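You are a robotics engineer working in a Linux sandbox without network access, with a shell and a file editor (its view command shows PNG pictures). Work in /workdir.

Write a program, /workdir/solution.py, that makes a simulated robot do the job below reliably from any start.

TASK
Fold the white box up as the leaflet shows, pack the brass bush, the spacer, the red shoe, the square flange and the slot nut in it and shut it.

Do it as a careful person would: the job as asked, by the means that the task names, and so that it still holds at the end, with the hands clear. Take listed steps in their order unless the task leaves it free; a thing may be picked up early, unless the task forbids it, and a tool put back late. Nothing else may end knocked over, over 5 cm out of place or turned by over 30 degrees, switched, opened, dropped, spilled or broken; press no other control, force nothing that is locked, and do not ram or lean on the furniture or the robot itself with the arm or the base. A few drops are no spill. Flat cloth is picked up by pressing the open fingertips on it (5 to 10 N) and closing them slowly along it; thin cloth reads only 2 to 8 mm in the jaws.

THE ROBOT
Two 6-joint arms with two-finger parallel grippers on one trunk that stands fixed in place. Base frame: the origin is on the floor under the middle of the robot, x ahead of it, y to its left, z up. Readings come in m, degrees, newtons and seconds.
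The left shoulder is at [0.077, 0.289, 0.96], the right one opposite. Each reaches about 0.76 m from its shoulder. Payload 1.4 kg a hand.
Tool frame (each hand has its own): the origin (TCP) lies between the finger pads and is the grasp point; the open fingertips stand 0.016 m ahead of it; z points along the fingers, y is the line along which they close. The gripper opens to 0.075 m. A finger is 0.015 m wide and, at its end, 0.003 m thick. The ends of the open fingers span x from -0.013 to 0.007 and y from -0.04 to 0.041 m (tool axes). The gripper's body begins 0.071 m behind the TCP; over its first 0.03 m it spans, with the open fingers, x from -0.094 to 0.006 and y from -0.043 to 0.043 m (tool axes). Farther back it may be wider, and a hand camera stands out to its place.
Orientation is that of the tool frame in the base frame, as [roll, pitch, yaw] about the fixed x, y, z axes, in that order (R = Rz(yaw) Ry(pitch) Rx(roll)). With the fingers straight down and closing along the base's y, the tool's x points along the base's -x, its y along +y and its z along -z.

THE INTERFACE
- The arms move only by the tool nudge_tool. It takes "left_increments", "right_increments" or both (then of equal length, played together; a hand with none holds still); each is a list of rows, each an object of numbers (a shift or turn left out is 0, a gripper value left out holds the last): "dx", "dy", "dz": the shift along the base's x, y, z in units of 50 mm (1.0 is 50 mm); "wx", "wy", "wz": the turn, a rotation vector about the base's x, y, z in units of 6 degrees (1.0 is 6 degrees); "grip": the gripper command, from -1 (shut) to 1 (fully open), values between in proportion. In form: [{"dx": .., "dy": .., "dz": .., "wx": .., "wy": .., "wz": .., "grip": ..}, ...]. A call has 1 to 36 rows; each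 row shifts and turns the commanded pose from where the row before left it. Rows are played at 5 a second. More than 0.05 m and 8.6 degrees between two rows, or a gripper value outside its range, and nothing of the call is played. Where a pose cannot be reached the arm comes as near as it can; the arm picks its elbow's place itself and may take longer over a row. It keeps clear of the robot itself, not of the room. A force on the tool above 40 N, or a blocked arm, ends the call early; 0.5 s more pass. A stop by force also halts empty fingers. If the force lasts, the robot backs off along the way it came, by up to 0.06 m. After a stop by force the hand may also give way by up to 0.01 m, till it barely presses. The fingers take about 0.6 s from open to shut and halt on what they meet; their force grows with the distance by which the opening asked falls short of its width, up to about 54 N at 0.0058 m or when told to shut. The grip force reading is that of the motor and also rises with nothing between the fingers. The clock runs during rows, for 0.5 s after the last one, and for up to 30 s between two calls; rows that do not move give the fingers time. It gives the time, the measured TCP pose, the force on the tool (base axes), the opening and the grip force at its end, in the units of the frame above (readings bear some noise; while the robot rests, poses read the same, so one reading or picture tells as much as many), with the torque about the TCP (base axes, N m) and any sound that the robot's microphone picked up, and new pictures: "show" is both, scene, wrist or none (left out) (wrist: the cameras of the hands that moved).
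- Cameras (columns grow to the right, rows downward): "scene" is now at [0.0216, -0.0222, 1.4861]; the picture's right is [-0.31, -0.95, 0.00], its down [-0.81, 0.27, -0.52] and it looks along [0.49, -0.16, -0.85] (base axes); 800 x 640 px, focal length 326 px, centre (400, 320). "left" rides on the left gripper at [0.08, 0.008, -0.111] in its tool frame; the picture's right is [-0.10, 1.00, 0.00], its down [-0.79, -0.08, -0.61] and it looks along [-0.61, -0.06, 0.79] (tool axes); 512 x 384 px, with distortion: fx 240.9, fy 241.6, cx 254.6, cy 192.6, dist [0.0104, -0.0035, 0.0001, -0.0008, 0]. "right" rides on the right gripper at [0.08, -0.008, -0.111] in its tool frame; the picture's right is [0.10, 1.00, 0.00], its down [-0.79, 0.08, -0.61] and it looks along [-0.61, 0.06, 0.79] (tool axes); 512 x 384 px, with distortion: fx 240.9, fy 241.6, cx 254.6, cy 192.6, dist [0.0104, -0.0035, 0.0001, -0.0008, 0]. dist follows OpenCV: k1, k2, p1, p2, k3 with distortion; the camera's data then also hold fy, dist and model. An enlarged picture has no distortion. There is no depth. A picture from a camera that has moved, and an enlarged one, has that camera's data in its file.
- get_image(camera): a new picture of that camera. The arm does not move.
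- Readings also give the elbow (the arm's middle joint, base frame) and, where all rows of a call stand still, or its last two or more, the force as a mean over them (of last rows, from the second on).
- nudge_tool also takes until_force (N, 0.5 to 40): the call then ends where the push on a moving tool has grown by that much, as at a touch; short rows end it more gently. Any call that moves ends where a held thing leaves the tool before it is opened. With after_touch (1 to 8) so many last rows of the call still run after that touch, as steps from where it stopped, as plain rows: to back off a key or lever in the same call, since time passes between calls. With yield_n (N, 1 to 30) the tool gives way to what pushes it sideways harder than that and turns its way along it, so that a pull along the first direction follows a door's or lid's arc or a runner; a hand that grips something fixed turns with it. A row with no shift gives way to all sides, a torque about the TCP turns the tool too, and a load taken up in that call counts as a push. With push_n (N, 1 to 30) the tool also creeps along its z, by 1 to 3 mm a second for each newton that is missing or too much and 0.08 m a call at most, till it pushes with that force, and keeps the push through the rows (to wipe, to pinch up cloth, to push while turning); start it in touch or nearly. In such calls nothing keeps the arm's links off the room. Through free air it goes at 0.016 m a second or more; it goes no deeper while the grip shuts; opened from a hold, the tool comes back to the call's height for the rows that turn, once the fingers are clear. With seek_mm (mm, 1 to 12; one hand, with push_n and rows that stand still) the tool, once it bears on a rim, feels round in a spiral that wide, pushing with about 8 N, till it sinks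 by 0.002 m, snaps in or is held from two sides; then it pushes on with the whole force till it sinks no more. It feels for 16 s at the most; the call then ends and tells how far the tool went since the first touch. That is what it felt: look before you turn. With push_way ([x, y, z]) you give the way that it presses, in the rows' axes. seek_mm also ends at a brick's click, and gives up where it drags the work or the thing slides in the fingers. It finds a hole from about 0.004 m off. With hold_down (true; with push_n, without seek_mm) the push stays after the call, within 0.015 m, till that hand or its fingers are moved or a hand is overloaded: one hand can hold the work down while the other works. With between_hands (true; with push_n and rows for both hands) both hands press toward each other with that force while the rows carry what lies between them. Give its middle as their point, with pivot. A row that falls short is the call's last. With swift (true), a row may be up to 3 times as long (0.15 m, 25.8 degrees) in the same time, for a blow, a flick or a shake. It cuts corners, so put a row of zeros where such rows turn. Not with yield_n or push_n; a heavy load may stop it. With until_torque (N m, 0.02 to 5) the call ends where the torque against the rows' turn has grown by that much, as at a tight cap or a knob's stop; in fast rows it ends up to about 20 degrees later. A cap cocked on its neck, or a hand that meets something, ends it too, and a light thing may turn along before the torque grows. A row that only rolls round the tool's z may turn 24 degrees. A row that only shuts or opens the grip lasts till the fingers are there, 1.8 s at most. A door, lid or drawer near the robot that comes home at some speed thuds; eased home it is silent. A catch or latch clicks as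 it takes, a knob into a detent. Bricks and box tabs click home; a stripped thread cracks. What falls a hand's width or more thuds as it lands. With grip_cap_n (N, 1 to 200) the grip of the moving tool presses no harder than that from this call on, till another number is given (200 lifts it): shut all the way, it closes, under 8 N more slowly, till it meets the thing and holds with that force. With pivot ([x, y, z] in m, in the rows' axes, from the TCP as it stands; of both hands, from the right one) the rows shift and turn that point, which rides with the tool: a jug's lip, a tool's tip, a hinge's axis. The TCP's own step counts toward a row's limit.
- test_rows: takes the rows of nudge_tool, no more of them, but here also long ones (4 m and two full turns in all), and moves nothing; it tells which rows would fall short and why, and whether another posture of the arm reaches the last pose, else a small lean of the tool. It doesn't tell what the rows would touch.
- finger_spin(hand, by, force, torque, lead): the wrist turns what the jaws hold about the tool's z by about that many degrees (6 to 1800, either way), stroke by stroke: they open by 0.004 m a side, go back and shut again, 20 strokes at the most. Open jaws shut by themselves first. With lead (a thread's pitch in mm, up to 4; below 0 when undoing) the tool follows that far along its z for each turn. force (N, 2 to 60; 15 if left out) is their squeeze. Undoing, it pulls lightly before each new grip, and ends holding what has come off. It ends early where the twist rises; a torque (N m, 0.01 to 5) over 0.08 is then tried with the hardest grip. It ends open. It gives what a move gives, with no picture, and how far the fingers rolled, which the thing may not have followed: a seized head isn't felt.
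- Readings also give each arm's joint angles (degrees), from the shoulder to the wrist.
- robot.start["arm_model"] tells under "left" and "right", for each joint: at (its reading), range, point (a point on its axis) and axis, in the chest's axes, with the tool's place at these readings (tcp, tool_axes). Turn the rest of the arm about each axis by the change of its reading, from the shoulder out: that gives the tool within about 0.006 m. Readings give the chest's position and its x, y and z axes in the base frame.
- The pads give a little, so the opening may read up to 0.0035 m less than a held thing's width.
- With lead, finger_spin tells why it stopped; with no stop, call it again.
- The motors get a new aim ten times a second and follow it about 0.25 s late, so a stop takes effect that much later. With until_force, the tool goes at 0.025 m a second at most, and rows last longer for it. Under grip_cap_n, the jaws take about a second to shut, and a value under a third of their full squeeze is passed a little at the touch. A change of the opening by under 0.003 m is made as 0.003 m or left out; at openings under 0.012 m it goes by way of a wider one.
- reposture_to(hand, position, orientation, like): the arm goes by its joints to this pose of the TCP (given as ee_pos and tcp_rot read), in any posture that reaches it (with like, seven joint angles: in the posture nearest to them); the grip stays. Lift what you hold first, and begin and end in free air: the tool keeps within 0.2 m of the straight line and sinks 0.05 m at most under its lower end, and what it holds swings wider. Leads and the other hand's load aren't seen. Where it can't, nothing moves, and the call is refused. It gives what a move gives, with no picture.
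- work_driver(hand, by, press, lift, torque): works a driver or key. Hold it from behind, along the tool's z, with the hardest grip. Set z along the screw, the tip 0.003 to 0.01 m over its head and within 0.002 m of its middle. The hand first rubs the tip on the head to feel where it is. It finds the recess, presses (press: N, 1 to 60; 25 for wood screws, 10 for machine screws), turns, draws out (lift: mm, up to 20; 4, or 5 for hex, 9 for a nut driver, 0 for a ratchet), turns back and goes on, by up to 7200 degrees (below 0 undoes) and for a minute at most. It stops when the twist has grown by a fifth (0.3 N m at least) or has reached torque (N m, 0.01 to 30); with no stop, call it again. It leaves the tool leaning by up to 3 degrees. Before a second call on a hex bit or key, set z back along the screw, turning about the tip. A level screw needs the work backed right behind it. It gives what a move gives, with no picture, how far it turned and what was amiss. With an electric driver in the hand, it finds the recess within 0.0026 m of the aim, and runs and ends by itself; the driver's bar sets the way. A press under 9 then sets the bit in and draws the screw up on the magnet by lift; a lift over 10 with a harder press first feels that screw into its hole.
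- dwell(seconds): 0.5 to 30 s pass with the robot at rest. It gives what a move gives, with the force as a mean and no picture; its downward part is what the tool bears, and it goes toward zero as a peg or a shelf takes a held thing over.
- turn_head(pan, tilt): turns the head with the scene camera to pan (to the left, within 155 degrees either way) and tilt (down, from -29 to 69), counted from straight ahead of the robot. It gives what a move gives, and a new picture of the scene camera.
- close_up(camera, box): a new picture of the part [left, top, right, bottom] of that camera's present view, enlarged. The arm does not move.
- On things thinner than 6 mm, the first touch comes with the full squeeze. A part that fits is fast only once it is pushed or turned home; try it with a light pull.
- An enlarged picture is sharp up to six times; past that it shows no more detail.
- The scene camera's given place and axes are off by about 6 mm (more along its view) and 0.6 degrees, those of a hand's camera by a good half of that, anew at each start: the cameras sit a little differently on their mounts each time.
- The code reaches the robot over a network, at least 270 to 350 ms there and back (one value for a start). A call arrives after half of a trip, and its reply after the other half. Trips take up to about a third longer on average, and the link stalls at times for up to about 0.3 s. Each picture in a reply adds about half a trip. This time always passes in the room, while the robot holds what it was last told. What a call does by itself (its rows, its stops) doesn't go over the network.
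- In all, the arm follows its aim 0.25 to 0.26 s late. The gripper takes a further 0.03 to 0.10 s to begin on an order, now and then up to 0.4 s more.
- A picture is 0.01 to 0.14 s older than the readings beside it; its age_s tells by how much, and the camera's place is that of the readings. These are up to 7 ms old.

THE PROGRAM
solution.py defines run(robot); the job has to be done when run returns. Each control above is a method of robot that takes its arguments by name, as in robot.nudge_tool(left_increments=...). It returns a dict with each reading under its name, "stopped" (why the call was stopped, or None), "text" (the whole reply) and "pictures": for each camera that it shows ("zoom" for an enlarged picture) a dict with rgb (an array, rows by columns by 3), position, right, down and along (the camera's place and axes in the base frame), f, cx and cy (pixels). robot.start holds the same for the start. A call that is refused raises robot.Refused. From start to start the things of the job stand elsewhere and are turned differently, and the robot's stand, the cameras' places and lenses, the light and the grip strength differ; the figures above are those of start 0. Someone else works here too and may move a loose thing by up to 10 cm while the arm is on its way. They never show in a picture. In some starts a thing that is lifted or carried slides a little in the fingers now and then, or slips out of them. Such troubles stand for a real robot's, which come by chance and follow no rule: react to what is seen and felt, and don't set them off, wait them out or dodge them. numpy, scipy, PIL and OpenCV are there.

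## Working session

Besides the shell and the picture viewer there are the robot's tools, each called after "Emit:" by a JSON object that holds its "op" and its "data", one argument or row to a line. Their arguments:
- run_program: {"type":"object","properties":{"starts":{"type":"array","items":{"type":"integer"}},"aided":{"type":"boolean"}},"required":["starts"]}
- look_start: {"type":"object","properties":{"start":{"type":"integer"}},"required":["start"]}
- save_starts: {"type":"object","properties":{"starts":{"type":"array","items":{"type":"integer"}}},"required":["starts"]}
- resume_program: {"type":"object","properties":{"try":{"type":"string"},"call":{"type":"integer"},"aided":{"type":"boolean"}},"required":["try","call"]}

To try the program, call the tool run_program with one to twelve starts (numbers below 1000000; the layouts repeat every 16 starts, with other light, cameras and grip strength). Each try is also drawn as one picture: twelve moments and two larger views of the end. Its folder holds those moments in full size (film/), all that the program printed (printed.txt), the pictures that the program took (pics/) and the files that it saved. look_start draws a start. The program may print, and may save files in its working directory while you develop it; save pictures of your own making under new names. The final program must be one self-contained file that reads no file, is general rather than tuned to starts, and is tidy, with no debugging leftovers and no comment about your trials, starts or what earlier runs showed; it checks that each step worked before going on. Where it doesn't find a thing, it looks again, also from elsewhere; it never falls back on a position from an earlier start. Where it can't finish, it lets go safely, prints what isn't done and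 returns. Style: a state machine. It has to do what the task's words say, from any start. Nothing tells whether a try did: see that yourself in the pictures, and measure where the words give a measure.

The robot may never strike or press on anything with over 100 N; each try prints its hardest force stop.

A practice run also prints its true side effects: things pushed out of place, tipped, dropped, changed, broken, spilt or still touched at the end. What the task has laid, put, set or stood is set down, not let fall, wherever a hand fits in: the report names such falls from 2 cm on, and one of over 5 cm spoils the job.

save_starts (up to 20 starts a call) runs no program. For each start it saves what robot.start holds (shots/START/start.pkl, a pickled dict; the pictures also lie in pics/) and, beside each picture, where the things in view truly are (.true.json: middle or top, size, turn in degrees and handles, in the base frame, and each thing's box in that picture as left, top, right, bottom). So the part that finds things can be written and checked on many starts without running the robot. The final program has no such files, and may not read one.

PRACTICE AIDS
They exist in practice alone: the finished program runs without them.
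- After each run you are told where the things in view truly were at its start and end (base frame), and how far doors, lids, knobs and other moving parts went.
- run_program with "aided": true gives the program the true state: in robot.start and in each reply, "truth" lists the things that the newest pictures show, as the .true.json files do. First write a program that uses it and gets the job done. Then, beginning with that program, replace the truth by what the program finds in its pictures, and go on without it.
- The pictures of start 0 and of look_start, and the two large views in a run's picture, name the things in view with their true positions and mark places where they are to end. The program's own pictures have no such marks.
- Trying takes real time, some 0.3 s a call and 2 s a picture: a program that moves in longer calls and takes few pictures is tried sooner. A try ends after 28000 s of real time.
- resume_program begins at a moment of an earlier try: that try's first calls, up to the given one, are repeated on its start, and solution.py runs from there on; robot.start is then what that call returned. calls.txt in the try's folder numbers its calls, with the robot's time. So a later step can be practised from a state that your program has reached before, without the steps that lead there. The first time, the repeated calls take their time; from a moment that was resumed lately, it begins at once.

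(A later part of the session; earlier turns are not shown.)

```bash
cd /workdir; ls; ls dev dev/src; wc -l dev/src/*; cat solution.py
```

```text
dev
pics
runs
shots
solution.py
start0
tmp
dev:
__pycache__
build.py
core.py
e_job_072.bak
exp.py
fake.py
harness.py
job.py
kin.py
layout.py
sheet.py
show.sh
src
th7.pkl
vis.py

dev/src:
a_base.py
b_box.py
c_vision.py
d_cell.py
d_eyes.py
e_job.py
f_job.py
  240 dev/src/a_base.py
  173 dev/src/b_box.py
  121 dev/src/c_vision.py
  163 dev/src/d_cell.py
   20 dev/src/d_eyes.py
  296 dev/src/e_job.py
  281 dev/src/f_job.py
 1294 total
import sys; sys.path.insert(0,'/workdir/dev')
import harness
def run(robot): harness.run(robot,resume=('081_start12',530),most=5,fine={'tuck_in':4},film=('tuck_in',),focus=(0,0,60))
```

```bash
cd /workdir/dev; cat src/a_base.py src/b_box.py
```

```text
"""Folds the white mailer box, packs five parts in it and shuts it.

The box frame has its origin on the table under the middle of the floor, Y toward the front wall and
Z up. Places in it are given in millimetres, places in the base frame in metres, angles in degrees.
"""
import contextlib
import functools
import itertools
import re
from collections import Counter, namedtuple

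import cv2
import numpy as np
from scipy.ndimage import gaussian_filter, map_coordinates
from scipy.optimize import least_squares
from scipy.spatial import ConvexHull
from scipy.spatial.transform import Rotation

X, Y, Z = np.eye(3)


class Setback(Exception):
    """A step did not work; it may be tried again."""


class Slip(Setback):
    """The jaws have lost their hold."""


# ---------------------------------------------------------------------------------------- geometry

def vec(*values):
    return np.array(values, float)


def unit(v):
    return v / np.linalg.norm(v)


def sin(degrees):
    return np.sin(np.radians(degrees))


def cos(degrees):
    return np.cos(np.radians(degrees))


def wrap(degrees, period=360):
    return (degrees + period / 2) % period - period / 2


def skew(v):
    return np.array([[0, -v[2], v[1]], [v[2], 0, -v[0]], [-v[1], v[0], 0]])


def exp_rot(v):
    return cv2.Rodrigues(np.array(v, float))[0]


def log_rot(R):
    return Rotation.from_matrix(R).as_rotvec()


def turn(axis, degrees):
    return exp_rot(axis * np.radians(degrees))


def tilt(toward, degrees):
    """The turn that swings hanging fingers toward a level direction."""
    return turn(np.cross(toward, Z), degrees)


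def hanging(x_axis):
    """Tool orientation with the fingers straight down."""
    return np.c_[x_axis, np.cross(-Z, x_axis), -Z]


def ahead(lean):
    """Tool orientation with the jaws along Y and the fingers leaning toward X."""
    return tilt(X, lean) @ hanging(-X)


def corners(xs, ys, zs):
    return np.array([(x, y, z) for x in xs for y in ys for z in zs], float)


# -------------------------------------------------------------------------------------------- arms

OPEN = 75

# A tool pose in the base frame, the opening in mm (None keeps it) and the wrench that the tool exerts.
Way = namedtuple("Way", "p R gap load", defaults=(None, np.zeros(6)))


def between(start, goal, share):
    return Way(start.p + share * (goal.p - start.p), exp_rot(share * log_rot(goal.R @ start.R.T)) @ start.R,
               goal.gap, start.load + share * (goal.load - start.load))


def fingertip(R, y=0.0):
    """The lowest point of a finger's end (tool axes, mm) at the place y along the jaws."""
    return vec(np.clip(-40 * R[2, 0], -6, 6), y, 16)


def hand_hulls(gap):
    """Convex pieces of a hand (tool axes, mm): two fingers, rail, motor and camera."""
    sections = ((16, -6, 6.5, 0, 3), (-35, -53, 7, 1, 17), (-54, -95, 7.5, 2, 24), (-72, -95, 7.5, 2, 27))
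    fingers = [np.vstack([corners((x0, x1), (side * (gap / 2 + y0), side * (gap / 2 + y1)), (z,))
                          for z, x0, x1, y0, y1 in sections]) for side in (1, -1)]
    return fingers + [corners((-95, 8), (-43, 43), (-92, -65)), corners((-74, -14), (-30, 30), (-190, -92)),
                      corners((-14, 95), (-20, 20), (-132, -100))]


def clearance(way, points):
    """About how many millimetres the hand stays away from points."""
    local = np.c_[1000 * (points - way.p) @ way.R, np.ones(len(points))]
    return min((local @ ConvexHull(hull).equations.T).max(1).min() for hull in hand_hulls(way.gap))


class Arm:
    """Kinematics of one arm, a fitted model of how it differs from its readings, and its command."""

    JOINTS = [0, 1, 3, 4, 5, 6]
    STIFFNESS = vec(320, 360, 320, 16, 14, 10)
    FLEX = vec(1, 1, 1, 12, 12, 12) / 1000
    SEED = vec(20, 20, 100, 50, 90, 0)

    def __init__(self, name, start):
        model, chest = start["arm_model"][name], vec(*start["chest position"])
        self.name = name
        self.zero, self.range, self.points, axes = (
            np.array(model[key], float)[self.JOINTS] for key in ("at", "range", "point", "axis"))
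        self.points += chest
        self.axes = axes / np.linalg.norm(axes, axis=1)[:, None]
        self.tcp = model["tcp"] + chest
        self.tool = Rotation.from_matrix(np.transpose(model["tool_axes"])).as_matrix()
        self.errors = np.zeros(24)
        self.views = []
        self.adrift = False
        self.update(start)
        self.yield_command()

    def update(self, reply):
        self.q = vec(*reply[self.name + "_joint angles"])[self.JOINTS]
        self.gap = 1000 * reply[self.name + "_finger_gap"]
        self.read = (vec(*reply[self.name + "_ee_pos"]),
                     Rotation.from_euler("xyz", reply[self.name + "_tcp_rot"], degrees=True).as_matrix())

    def yield_command(self):
        """Takes the present pose as the commanded one, as the robot does after a stop."""
        self.command, self.aim = self.read, self.pose()

    def pose(self):
        error = self.error(self.q)
        return Way(self.read[0] + error[3:], exp_rot(error[:3]) @ self.read[1])

    def chain(self, q):
        R, t, points, axes = np.eye(3), np.zeros(3), [], []
        for point, axis, angle in zip(self.points, self.axes, np.radians(q - self.zero)):
            points.append(R @ point + t)
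            axes.append(R @ axis)
            step = exp_rot(axes[-1] * angle)
            R, t = step @ R, step @ (t - points[-1]) + points[-1]
        p, points, axes = R @ self.tcp + t, np.array(points), np.array(axes)
        return p, R @ self.tool, points, np.vstack([np.cross(axes, p - points).T, axes.T])

    def solve(self, p, R, q=SEED):
        """Joint angles for a pose as read, and whether they reach it."""
        weight = vec(1, 1, 1, 0.2, 0.2, 0.2)
        for _ in range(60):
            now_p, now_R, _, J = self.chain(q)
            miss = weight * np.r_[p - now_p, log_rot(R @ now_R.T)]
            if np.linalg.norm(miss) < 1e-4:
                break
            J = J * weight[:, None]
            step = np.degrees(J.T @ np.linalg.solve(J @ J.T + 1e-4 * np.eye(6), miss))
            q, before = np.clip(q + step * min(1, 20 / np.abs(step).max()), *self.range.T), q
            if np.abs(q - before).max() < 1e-2:
                break
        return q, np.linalg.norm(miss) < 1e-3

    def basis(self, q):
        """Turn and shift of the hand per unit of joint offset, sag, shoulder error and camera mount."""
        p, R, points, J = self.chain(q)
        masses = ((1, 1.3, points[1:3].mean(0)), (2, 1.0, points[2:4].mean(0)), (3, 0.45, points[4]),
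                  (4, 0.4, points[5]), (5, 0.7, p + R @ vec(-0.04, 0, -0.09)))
        gravity = [sum(-9.8 * mass * (at - points[j]) @ np.cross(Z, J[3:, j]) for link, mass, at in masses
                       if link >= j) for j in range(6)]
        J, one, none = np.roll(J, 3, 0), np.eye(3), np.zeros((3, 3))
        return np.hstack([J * 0.03, J * gravity * [0, 0.001, 0.001, 0.008, 0.008, 0.008],
                          np.vstack([one, -skew(p - self.points[0])]) * 0.012, np.vstack([none, one]) * 0.008,
                          np.vstack([R, skew(R @ vec(0.08, 0, -0.111)) @ R]) * 0.006, np.vstack([none, R]) * 0.005])

    def error(self, q):
        return self.basis(q)[:, :18] @ self.errors[:18]

    def learn(self, correction, weight):
        """Refits the error model with one more measured correction of the hand camera's pose."""
        self.views.append((weight @ self.basis(self.q), weight @ correction))
        A, b = (np.concatenate(part) for part in zip(*self.views))
        self.errors = np.linalg.solve(A.T @ A + np.eye(len(self.errors)), A.T @ b)

    def order(self, way, q=SEED):
        """The pose to command so that the tool truly stands at a way and exerts its load, the joints, their room."""
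        for _ in range(2):
            error = self.error(q)
            p, R = way.p - error[3:], exp_rot(-error[:3]) @ way.R
            q, reached = self.solve(p, R, q)
        now_p, now_R, _, J = self.chain(q)
        wound = q + np.degrees(J.T @ way.load * (1 / self.STIFFNESS + self.FLEX))
        wound_p, wound_R = self.chain(wound)[:2]
        room = min(np.min([q, wound] - self.range[:, 0]), np.min(self.range[:, 1] - [q, wound]), q[2] - 20)
        return (p + wound_p - now_p, wound_R @ now_R.T @ R), q, max(room, 0) if reached else -1.0

    def margin(self, ways):
        """The least room in degrees that the joints have at these ways; below zero if out of reach."""
        least, q = 90.0, self.SEED
        for way in ways:
            _, q, room = self.order(way, q)
            least = min(least, room)
            if least < 0:
                break
        return least

    def above(self, way, height):
        """An unloaded way some millimetres over this one, drawn toward the shoulder where reach is short."""
        inward = unit((self.points[0] - way.p) * (1, 1, 0))
        options = [Way(way.p + (Z + share * inward) * height / 1000, way.R, way.gap) for share in (0, 0.15, 0.3, 0.6)]
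        return next((option for option in options if self.margin([option]) > 3), options[-1])

    def torques(self):
        """What the joints exert, from how far they lag behind their command."""
        p, R = self.chain(self.q)[:2]
        wound = self.solve(self.command[0] + p - self.read[0], self.command[1] @ self.read[1].T @ R, self.q)[0]
        return self.STIFFNESS * np.radians(wound - self.q)

    def effort(self):
        """The force that the tool exerts."""
        J, weight = self.chain(self.q)[3], 1 / vec(0.8, 1.0, 0.8, 0.15, 0.12, 0.1)
        return np.linalg.lstsq(J[:3].T * weight[:, None], self.torques() * weight, rcond=None)[0]


# --------------------------------------------------------------------------------------------- box

CARD, WALL, LID = 2.8, 49.3, 153.1
Panel = namedtuple("Panel", "parent hinge out outline")


def make_panels():
    """The flat blank: each panel's parent, a point of its crease, the way it sticks out, its outline."""
    def both(half):
        return half + [(-x, y) for x, y in half[::-1]]

    panels = {
        "floor": (None, (0, 0), Y, both([(86.5, -81.5), (86.5, 81.5)])),
        "front": ("floor", (0, 81.5), Y, both([(87, 81.5), (87, 130.7)])),
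        "top": ("front", (0, 130.7), Y, both([(83.4, 130.7), (83.4, 137.4)])),
        "inner": ("top", (0, 137.4), Y,
                  both([(83.4, 137.4), (81.2, 183.7), (65, 183.7), (63, 186.6), (31, 186.6), (29, 183.7)])),
        "back": ("floor", (0, -81.5), -Y, both([(86.5, -130.9), (86.5, -81.5)])),
        "lid": ("back", (0, -130.9), -Y, both([(82.5, -284), (82.5, -130.9)])),
        "tuck": ("lid", (0, -284), -Y, both([(65.4, -323), (76.4, -284)]))}
    for sign, side in ((1, "far"), (-1, "near")):
        for name, parent, (hinge_x, hinge_y), out, outline in (
                (side, "floor", (86.5, 0), sign * X, [(86.5, -78.5), (135.7, -78.5), (135.7, 78.5), (86.5, 78.5)]),
                (side + " front ear", side, (86.5, 78.5), Y,
                 [(89.7, 78.5), (133.7, 78.5), (133.7, 117.5), (124.3, 137.6), (89.7, 137.6)]),
                (side + " back ear", side, (86.5, -78.5), -Y,
                 [(89.7, -135), (124.3, -135), (133.7, -114.5), (133.7, -78.5), (89.7, -78.5)]),
                (side + " wing", "lid", (82.5, -215), sign * X,
                 [(82.5, -136.5), (82.5, -277), (122.6, -261), (122.6, -181), (114, -165), (106, -153),
                  (98, -145), (90, -139.5)])):
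            panels[name] = (parent, (sign * hinge_x, hinge_y), out, [(sign * x, y) for x, y in outline][::sign])
    return {name: Panel(parent, vec(*hinge, CARD / 2), out, np.array(outline, "f4"))
            for name, (parent, hinge, out, outline) in panels.items()}


def make_rim(step=3):
    """Points on the panels' outlines: panel number, place, outward normal and whether the card is cut there."""
    slots = [np.array([(x - 18, 72.4), (x - 18, 76.7), (x + 18, 76.7), (x + 18, 72.4)], "f4") for x in (47, -47)]
    rim = []
    for number, outline in [*enumerate(panel.outline for panel in PANELS.values()), *((0, slot) for slot in slots)]:
        for a, b in zip(outline, np.roll(outline, -1, 0)):
            count = int(np.linalg.norm(b - a) / step)
            normal = unit(b - a)[::-1] * (1, -1)
            for k in range(count):
                point = a + (b - a) * (k + 0.5) / count
                beyond = tuple(map(float, point + 0.6 * normal))
                cut = any(outline is slot for slot in slots) or all(
                    cv2.pointPolygonTest(panel.outline, beyond, False) < 0 for panel in PANELS.values())
                rim.append((number, *point, *normal, cut))
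    rim = np.array(rim)
    flat = np.zeros((len(rim), 1))
    return rim[:, 0].astype(int), np.c_[rim[:, 1:3], flat + CARD / 2], np.c_[rim[:, 3:5], flat], rim[:, 5] > 0


def make_chart():
    """The number of the panel at each millimetre of the flat blank, 255 beside it."""
    chart = np.full((700, 700), 255, "u1")
    for number, panel in enumerate(PANELS.values()):
        cv2.fillPoly(chart, [((panel.outline + 350) * 16).astype("i4")], number, shift=4)
    return chart


PANELS = make_panels()
RIM_PANEL, RIM_POINT, RIM_NORMAL, RIM_CUT = make_rim()
CHART = make_chart()

# How a flap is bent: where on its crease, the way it sticks out, its length, how far behind the crease a finger may
# stand, the angle and force of the last press, and the angle that it has to keep.
Flap = namedtuple("Flap", "hinge out length room peak press enough")
FLAPS = {"top": Flap(PANELS["top"].hinge, Y, 53, 44, 150, 6, 62),
         "tuck": Flap(PANELS["tuck"].hinge, -Y, 39, 49, 122, 0, 46),
         **{side: Flap(PANELS[side].hinge - 50 * Y, PANELS[side].out, WALL, 59, 165, 20, 82) for side in ("far", "near")},
         **{wing: Flap(PANELS[wing].hinge - 5 * Y, PANELS[wing].out, 40.1, 50, 174, 14, 94)
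            for wing in ("far wing", "near wing")}}
LID_FLAPS = "far wing", "near wing", "tuck"


def set_after(peak):
    """The angle that a crease keeps after it was bent this far."""
    return 0.6 * max(peak - 15, 0)


class Box:
    """Where the box stands and how far each crease is bent."""

    def __init__(self, x, y, yaw, table, angles=None):
        self.origin, self.yaw, self.R = vec(x, y, table), yaw, turn(Z, yaw)
        self.angles = dict(angles or dict.fromkeys(PANELS, 0.0))

    def changed(self, shift=(0, 0, 0), **angles):
        return Box(*(self.origin[:2] + shift[:2]), self.yaw + shift[2], self.origin[2], {**self.angles, **angles})

    def moved(self, pivot, shift, spin):
        """The box shifted and turned about one of its points."""
        turned = self.changed((0, 0, spin))
        return turned.changed((*(self.place(pivot) + shift - turned.place(pivot))[:2], 0))

    def slope(self, name):
        """How far a flap is bent; the top counts as one with the inner wall, and the back with the lid."""
        return self.angles[name] + self.angles[{"top": "inner", "back": "lid"}.get(name, "floor")]

    def place(self, point):
        return self.origin + point @ self.R.T / 1000

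    def local(self, p):
        return 1000 * (p - self.origin) @ self.R

    def way(self, point, R, tip, force=np.zeros(3), gap=None):
        """The way that puts a point of the tool (tip) on a point of the box and exerts a force there."""
        R, force = self.R @ R, self.R @ force
        lever = R @ tip / 1000
        return Way(self.place(point) - lever, R, gap, np.r_[force, np.cross(lever, force)])

    def frames(self):
        """For each panel the turn and shift from the flat blank to its present place in the box frame."""
        frames = {None: (np.eye(3), np.zeros(3))}
        for name, panel in PANELS.items():
            R, t = frames[panel.parent]
            bend = tilt(panel.out, self.angles[name])
            frames[name] = R @ bend, R @ (panel.hinge - bend @ panel.hinge) + t
        return tuple(np.array(part) for part in zip(*(frames[name] for name in PANELS)))

    def edges(self):
        """The rim points in the box frame."""
        R, t = (part[RIM_PANEL] for part in self.frames())
        return np.einsum("nij,nj->ni", R, RIM_POINT) + t

    def covers(self, eye, targets):
        """For rays from the eye to targets (box frame), the share of the way at which they first meet card."""
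        first = np.full(len(targets), np.inf)
        for number, (R, t) in enumerate(zip(*self.frames())):
            start, along = (eye - t) @ R, (targets - eye) @ R
            share = (CARD / 2 * (1 + np.sign(start[2] - CARD / 2)) - start[2]) / (along[:, 2] + 1e-9)
            column, row = np.clip(np.round(start[:2] + share[:, None] * along[:, :2]) + 350, 0, 699).astype(int).T
            first = np.where((CHART[row, column] == number) & (share > 0), np.minimum(first, share), first)
        return first


# ------------------------------------------------------------------------------------------- parts

class Part(namedtuple("Part", "length width height round slot")):
    """Sizes in mm, whether it is round, and its place in the box."""

    def span(self, across):
        return self.length if across else self.width


PARTS = {"spacer": Part(42, 42, 17, True, (44, -31)),
         "square flange": Part(46, 46, 16, False, (40, 29)),
         "slot nut": Part(32, 30, 20, False, (-1, -35)),
         "brass bush": Part(38, 38, 20, True, (-44, -31)),
         "red shoe": Part(52, 26, 18, False, (-38, 31))}

# The middle of a part's foot and the heading of its length.
Spot = namedtuple("Spot", "p yaw")


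def crown(name, spot):
    """Points round the top of a part."""
    part, angles = PARTS[name], np.arange(0, 360, 15)
    ring = np.c_[cos(angles), sin(angles)]
    if not part.round:
        ring /= np.abs(ring).max(1, keepdims=True)
    return spot.p + np.c_[ring * (part.length / 2, part.width / 2), np.full(len(ring), part.height)] @ turn(Z, spot.yaw).T / 1000


def grip(place, heading, lean, gap):
    """The way at which the fingers stand on both sides of a part's foot."""
    R = turn(Z, heading) @ ahead(lean)
    middle = R @ vec(0, 0, 8)
    return Way(place + vec(-middle[0], -middle[1], 4.5 - R[2] @ fingertip(R)) / 1000, R, gap)
```

```bash
cd /workdir/dev; cat src/c_vision.py src/d_cell.py src/d_eyes.py
```

```text
# ------------------------------------------------------------------------------------------ vision

def project(camera, points):
    ray = (points - camera["position"]) @ np.c_[camera["right"], camera["down"], camera["along"]]
    depth = np.maximum(ray[..., 2], 1e-3)
    x, y = ray[..., 0] / depth, ray[..., 1] / depth
    if "dist" in camera:
        k1, k2, p1, p2 = camera["dist"][:4]
        r = np.minimum(x * x + y * y, 4)
        grow = 1 + k1 * r + k2 * r * r
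        x, y = x * grow + 2 * p1 * x * y + p2 * (r + 2 * x * x), y * grow + p1 * (r + 2 * y * y) + 2 * p2 * x * y
    return np.stack([camera["cx"] - 0.5 + camera["f"] * x, camera["cy"] - 0.5 + camera.get("fy", camera["f"]) * y], -1)


def corrected(camera, correction, about):
    """The camera turned about a point by the first three numbers and shifted by the last three."""
    R = exp_rot(correction[:3])
    return dict(camera, position=R @ (camera["position"] - about) + about + correction[3:],
                **{axis: R @ camera[axis] for axis in ("right", "down", "along")})


def sample(image, uv):
    return map_coordinates(image, [uv[..., 1], uv[..., 0]], order=1, mode="nearest")


def paint_hull(mask, camera, points):
    ahead = (points - camera["position"]) @ camera["along"] > 0.01
    if ahead.sum() > 2:
        hull = cv2.convexHull(np.clip(project(camera, points[ahead]), -2e4, 2e4).astype("i4"))
        cv2.fillConvexPoly(mask, hull, 1)


class View:
    """A picture with its camera's best known pose and a mask of what the robot itself hides."""

    def __init__(self, camera, hulls):
        self.camera = camera
        self.white = np.log(gaussian_filter(camera["rgb"][..., 2].astype("f4"), 0.7) + 12)
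        hidden = np.zeros(self.white.shape, "u1")
        for hull in hulls:
            paint_hull(hidden, camera, hull)
        self.hidden = cv2.dilate(hidden, np.ones((15, 15), "u1"))
        self.hidden[:4] = self.hidden[-4:] = self.hidden[:, :4] = self.hidden[:, -4:] = 1

    def shows(self, uv):
        return sample(self.hidden, uv) == 0

    def rim(self, box, chosen, outward=0.0):
        """Places of rim points on the faces that are turned to the camera, in the box frame."""
        R, t = (part[RIM_PANEL[chosen]] for part in box.frames())
        points = np.einsum("nij,nj->ni", R, RIM_POINT[chosen] + outward * RIM_NORMAL[chosen]) + t
        facing = np.sign(((box.local(self.camera["position"]) - points) * R[:, :, 2]).sum(1))
        return points + R[:, :, 2] * facing[:, None] * CARD / 2

    def outline(self, box):
        """The rim points at which white card should be seen to end."""
        eye, every = box.local(self.camera["position"]), np.arange(len(RIM_PANEL))
        points, beyond = self.rim(box, every), self.rim(box, every, 4.0)
        sight = eye - points
        distance = np.linalg.norm(sight, axis=1)
        in_view = (1 - box.covers(eye, points)) * distance < 4
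        normal = box.frames()[0][RIM_PANEL, :, 2]
        broad = np.abs((sight * normal).sum(1)) > 0.12 * distance
        cut_shows = RIM_CUT & ((sight * (beyond - points)).sum(1) > 1.4 * distance)
        return every[in_view & broad & (cut_shows | np.isinf(box.covers(eye, beyond)))]

    def contrast(self, box, chosen, width, camera=None):
        """How much whiter the picture is inside than outside at each rim point; nan where it is hidden."""
        inner, outer = (project(camera or self.camera, box.place(self.rim(box, chosen, outward)))
                        for outward in (-width, width))
        step = np.clip(sample(self.white, inner) - sample(self.white, outer), -0.3, 0.3) / 0.3
        return np.where(self.shows(inner) & self.shows(outer), step, np.nan)

    def edges(self, box, camera, reach):
        """The rim points that have an edge within reach (pixels), with that edge's place and normal."""
        chosen = self.outline(box)
        points, beyond = self.rim(box, chosen), self.rim(box, chosen, 1.0)
        along = np.cross(box.frames()[0][RIM_PANEL[chosen], :, 2], beyond - points)
        uv, uv_along, uv_beyond = (project(camera, box.place(p)) for p in (points, points + along, beyond))
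        normal = (uv_along - uv)[:, ::-1] * (1, -1)
        normal *= np.sign(((uv_beyond - uv) * normal).sum(1, keepdims=True)) / (
            np.linalg.norm(normal, axis=1, keepdims=True) + 1e-9)
        offsets = np.arange(-reach - 1, reach + 1.01, 0.5)
        profile = sample(self.white, uv[:, None] + offsets[None, :, None] * normal[:, None])
        drop, offsets = profile[:, :-4] - profile[:, 4:], offsets[2:-2]
        peaks = (drop >= np.roll(drop, 1, 1)) & (drop >= np.roll(drop, -1, 1))
        best = np.argmax(np.minimum(drop, 0.35) * np.exp(-0.5 * (offsets / reach) ** 2) * peaks, 1)
        best = best.clip(1, len(offsets) - 2)
        before, peak, after = (drop[np.arange(len(best)), best + k] for k in (-1, 0, 1))
        offset = offsets[best] + 0.25 * np.clip((before - after) / np.minimum(before - 2 * peak + after, -1e-6), -2, 2)
        found = self.shows(uv) & (peak > 0.08)
        return chosen[found], (uv + offset[:, None] * normal)[found], normal[found], self.shows(uv).sum()

    def fit(self, model, spread, coarse):
        """Fits numbers of known spread so that model(numbers) = (box, camera) matches the picture's edges.

        Returns the numbers, their information matrix and the share of the outline that matched.
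        """
        numbers, width = np.zeros(len(spread)), spread / 2
        chosen, random = self.outline(model(numbers)[0])[::2], np.random.default_rng(0)
        for band in (12, 9, 6, 4) if coarse else ():
            tries = numbers + random.normal(size=(120, len(spread))) * width * (np.arange(120) > 0)[:, None]
            scores = [np.nansum(self.contrast(box, chosen, band, camera)) for box, camera in map(model, tries)]
            best = tries[np.argsort(scores)[-12:]]
            numbers, width = best.mean(0), best.std(0) * 1.1
        for reach in (10, 8, 6, 4, 3, 2):
            chosen, target, normal, expected = self.edges(*model(numbers), reach)
            if len(chosen) < 30:
                return numbers, np.diag(spread ** -2), 0.0

            def misses(scaled):
                box, camera = model(scaled * spread)
                uv = project(camera, box.place(self.rim(box, chosen)))
                return np.r_[((uv - target) * normal).sum(1), scaled]

            result = least_squares(misses, numbers / spread, loss="cauchy", f_scale=reach / 4, max_nfev=8)
            numbers = result.x * spread
        jacobian = result.jac / spread
        return numbers, jacobian.T @ jacobian, (np.abs(result.fun[:len(chosen)]) < 1.2).sum() / expected


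# ------------------------------------------------------------------------------------------ motion

class Cell:
    """The robot: moves along ways and pictures with corrected cameras."""

    def __init__(self, robot):
        self.robot = robot
        self.left, self.right = Arm("left", robot.start), Arm("right", robot.start)
        self.arms = self.left, self.right
        self.scene = robot.start["pictures"]["scene"]
        self.scene_error = np.zeros(6)
        self.clicks = 0

    def other(self, arm):
        return self.right if arm is self.left else self.left

    def call(self, control, **arguments):
        try:
            reply = getattr(self.robot, control)(**arguments)
        except self.robot.Refused as refusal:
            raise Setback(f"{control} was refused: {refusal}") from None
        self.clicks += str(reply.get("heard")).count("click")
        if "left_ee_pos" in reply:
            for arm in self.arms:
                arm.update(reply)
        return reply

    def plan(self, courses, step, swing):
        """Commands that take the arms through their ways on straight lines, step (mm) or swing (degrees) at a time."""
        commands, joints = [], {arm: arm.q for arm in courses}
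        for number in range(len(next(iter(courses.values())))):
            legs = {arm: ([arm.aim, *ways][number], ways[number]) for arm, ways in courses.items()}
            count = int(0.98 + max(max(0.5, 1000 * np.linalg.norm(goal.p - start.p) / step,
                                       np.degrees(np.linalg.norm(log_rot(goal.R @ start.R.T))) / swing,
                                       np.linalg.norm((goal.load - start.load)[:3]) / 5) for start, goal in legs.values()))
            for share in np.arange(1, count + 1) / count:
                commands.append({})
                for arm, (start, goal) in legs.items():
                    order, joints[arm], room = arm.order(between(start, goal, share), joints[arm])
                    if room < 0:
                        raise Setback(f"the {arm.name} arm cannot reach far enough")
                    commands[-1][arm] = Way(*order, goal.gap)
        return commands

    def play(self, commands, holding=False, **options):
        """Sends commands as rows. Card that springs out of the jaws ends a call; the rest is then sent anew."""
        while commands:
            last = {arm: Way(*arm.command) for arm in commands[0]}
            rows, owners = {arm: [] for arm in last}, []
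            for number, command in enumerate(commands[:30]):
                deltas = {arm: np.r_[(way.p - last[arm].p) / 0.05, np.degrees(log_rot(way.R @ last[arm].R.T)) / 6]
                          for arm, way in command.items()}
                parts = int(1.02 + max(max(np.linalg.norm(delta[:3]), np.linalg.norm(delta[3:]) / 1.4)
                                       for delta in deltas.values()))
                if len(owners) + parts > 36:
                    break
                for arm, way in command.items():
                    row = dict(zip(("dx", "dy", "dz", "wx", "wy", "wz"), map(float, deltas[arm] / parts)))
                    if way.gap is not None:
                        row["grip"] = float(np.clip(2 * way.gap / OPEN - 1, -1, 1))
                    rows[arm] += [row] * parts
                owners, last = owners + [number] * parts, command
            resting = {arm: (arm.read, arm.command) for arm in self.arms if arm not in rows}
            reply = self.call("nudge_tool", **{arm.name + "_increments": rows[arm] for arm in rows}, **options)
            trouble = reply["stopped"] or next((f"{key}: {reply[key]}" for key in reply if "reach" in key), None)
            if not trouble:
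                for arm, way in last.items():
                    arm.command = way[:2]
                commands = commands[owners[-1] + 1:]
                continue
            for arm in rows:
                arm.yield_command()
            for holder, (read, pressing) in resting.items():
                holder.command = read
                self.play([{holder: Way(*pressing)}] * 2)
            self.left.adrift = self.right.adrift = True
            row = re.search(r"row (\d+).*left the tool", trouble)
            if not row:
                raise Setback(f"a move was stopped ({trouble})")
            if holding:
                raise Slip("what the jaws held has slipped out")
            commands = commands[owners[int(row[1]) - 1]:]

    def anchor(self, arm):
        """A stop leaves the commanded pose known only roughly; this sets it anew, in free air."""
        p, R = arm.command
        self.call("reposture_to", hand=arm.name, position=p.tolist(), like=np.insert(arm.q, 2, 0).tolist(),
                  orientation=Rotation.from_matrix(R).as_euler("xyz", degrees=True).tolist())
        arm.adrift = False

    def move(self, arm, ways, step=30, swing=7, rest=0, along=None, **options):
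        """Takes an arm through ways, and the other arm at the same time through the ways given as along."""
        courses = {arm: ways, self.other(arm): along} if along else {arm: ways}
        commands = self.plan(courses, step, swing)
        self.play(commands + commands[-1:] * rest, **options)
        for moved, course in courses.items():
            moved.aim = course[-1]._replace(gap=None)

    def travel(self, arm, goal, **options):
        """Swings the joints evenly to a way in free air, without dipping under the line between the ends."""
        def lowest(way):
            return way.p[2] + (np.vstack(hand_hulls(OPEN)) @ way.R[2]).min() / 1000

        _, end, room = arm.order(goal)
        if room < 0:
            raise Setback(f"the {arm.name} arm cannot reach far enough")
        begin, ways = arm.order(arm.aim, arm.q)[1], []
        count = int(np.abs(end - begin).max() / 12) + 1
        for share in np.arange(1, count) / count:
            q = begin + share * (end - begin)
            (p, R), error = arm.chain(q)[:2], arm.error(q)
            way = Way(p + error[3:], exp_rot(error[:3]) @ R, goal.gap)
            dip = (1 - share) * lowest(arm.aim) + share * lowest(goal) - lowest(way)
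            raised = way._replace(p=way.p + Z * max(dip, 0))
            ways.append(raised if arm.order(raised, q)[2] > 0 else way)
        self.move(arm, [*ways, goal], step=40, **options)
        if arm.adrift:
            self.anchor(arm)

    def rise(self, arm, height):
        """Takes the load off, then lifts the hand by some millimetres."""
        eased = [arm.aim._replace(load=np.zeros(6))] * 2 if arm.aim.load.any() else []
        self.move(arm, [*eased, arm.above(arm.aim, height)])

    def park(self, arm):
        """Swings the arm out to its side, where it hides nothing from the scene camera."""
        aside = Way(*arm.chain(vec(-45, 0, 95, 72, 90, 0))[:2])
        if np.linalg.norm(arm.aim.p - aside.p) > 0.03:
            self.travel(arm, aside)

    def hulls(self):
        """Convex pieces of both arms in the base frame."""
        cube, pieces = corners(*[(-0.045, 0.045)] * 3), []
        for arm in self.arms:
            hand, joints = arm.pose(), arm.chain(arm.q)[2]
            pieces += [hand.p + hull @ hand.R.T / 1000 for hull in hand_hulls(arm.gap)]
            pieces += [np.vstack([a + cube, b + cube]) for a, b in zip(joints[1:-1], joints[2:])]
        return pieces

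    def hand_view(self, arm):
        camera = self.call("get_image", camera=arm.name)["pictures"][arm.name]
        own, hulls = 9 * self.arms.index(arm), self.hulls()
        return View(corrected(camera, arm.basis(arm.q) @ arm.errors, arm.read[0]),
                    hulls[own:own + 3] + hulls[9 - own:18 - own])

    def scene_view(self, middle=None, radius=0.0):
        """A new picture of the scene camera, or of its part round a point."""
        if middle is None:
            camera = self.call("get_image", camera="scene")["pictures"]["scene"]
        else:
            half = self.scene["f"] * radius / np.linalg.norm(middle - self.scene["position"])
            u, v = project(self.scene, middle)
            window = [float(edge) for edge in (u - half, v - 0.8 * half, u + half, v + 0.8 * half)]
            camera = self.call("close_up", camera="scene", box=window)["pictures"]["zoom"]
        return View(corrected(camera, self.scene_error, self.scene["position"]), self.hulls())

    def face(self, point):
        """Turns the head to a point."""
        ray = point - self.scene["position"]
        pan, down = np.degrees([np.arctan2(ray[1], ray[0]), np.arctan2(-ray[2], np.hypot(*ray[:2]))])
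        self.scene = self.call("turn_head", pan=float(pan), tilt=float(min(down, 69)))["pictures"]["scene"]


# ---------------------------------------------------------------------------------------- looking

class Eyes(Cell):
    """Keeps track of the box and the parts."""

    def __init__(self, robot):
        super().__init__(robot)
        self.box, self.parts, self.measured = None, {}, False

    def check_hand(self, arm):
        view, hand, known = self.hand_view(arm), arm.pose().p, len(arm.views)
        spread = np.repeat([0.08, 0.02], 3) / min(1 + known, 5)
        correction, information, match = view.fit(
            lambda numbers: (self.box, corrected(view.camera, numbers, hand)), spread, known < 4)
        if match > 0.6:
            doubt = 4 * np.linalg.inv(information) + np.diag(np.repeat([0.002, 0.0007], 3) ** 2)
            arm.learn(arm.basis(arm.q) @ arm.errors + correction, np.linalg.cholesky(np.linalg.inv(doubt)).T)
        return correction, match
```

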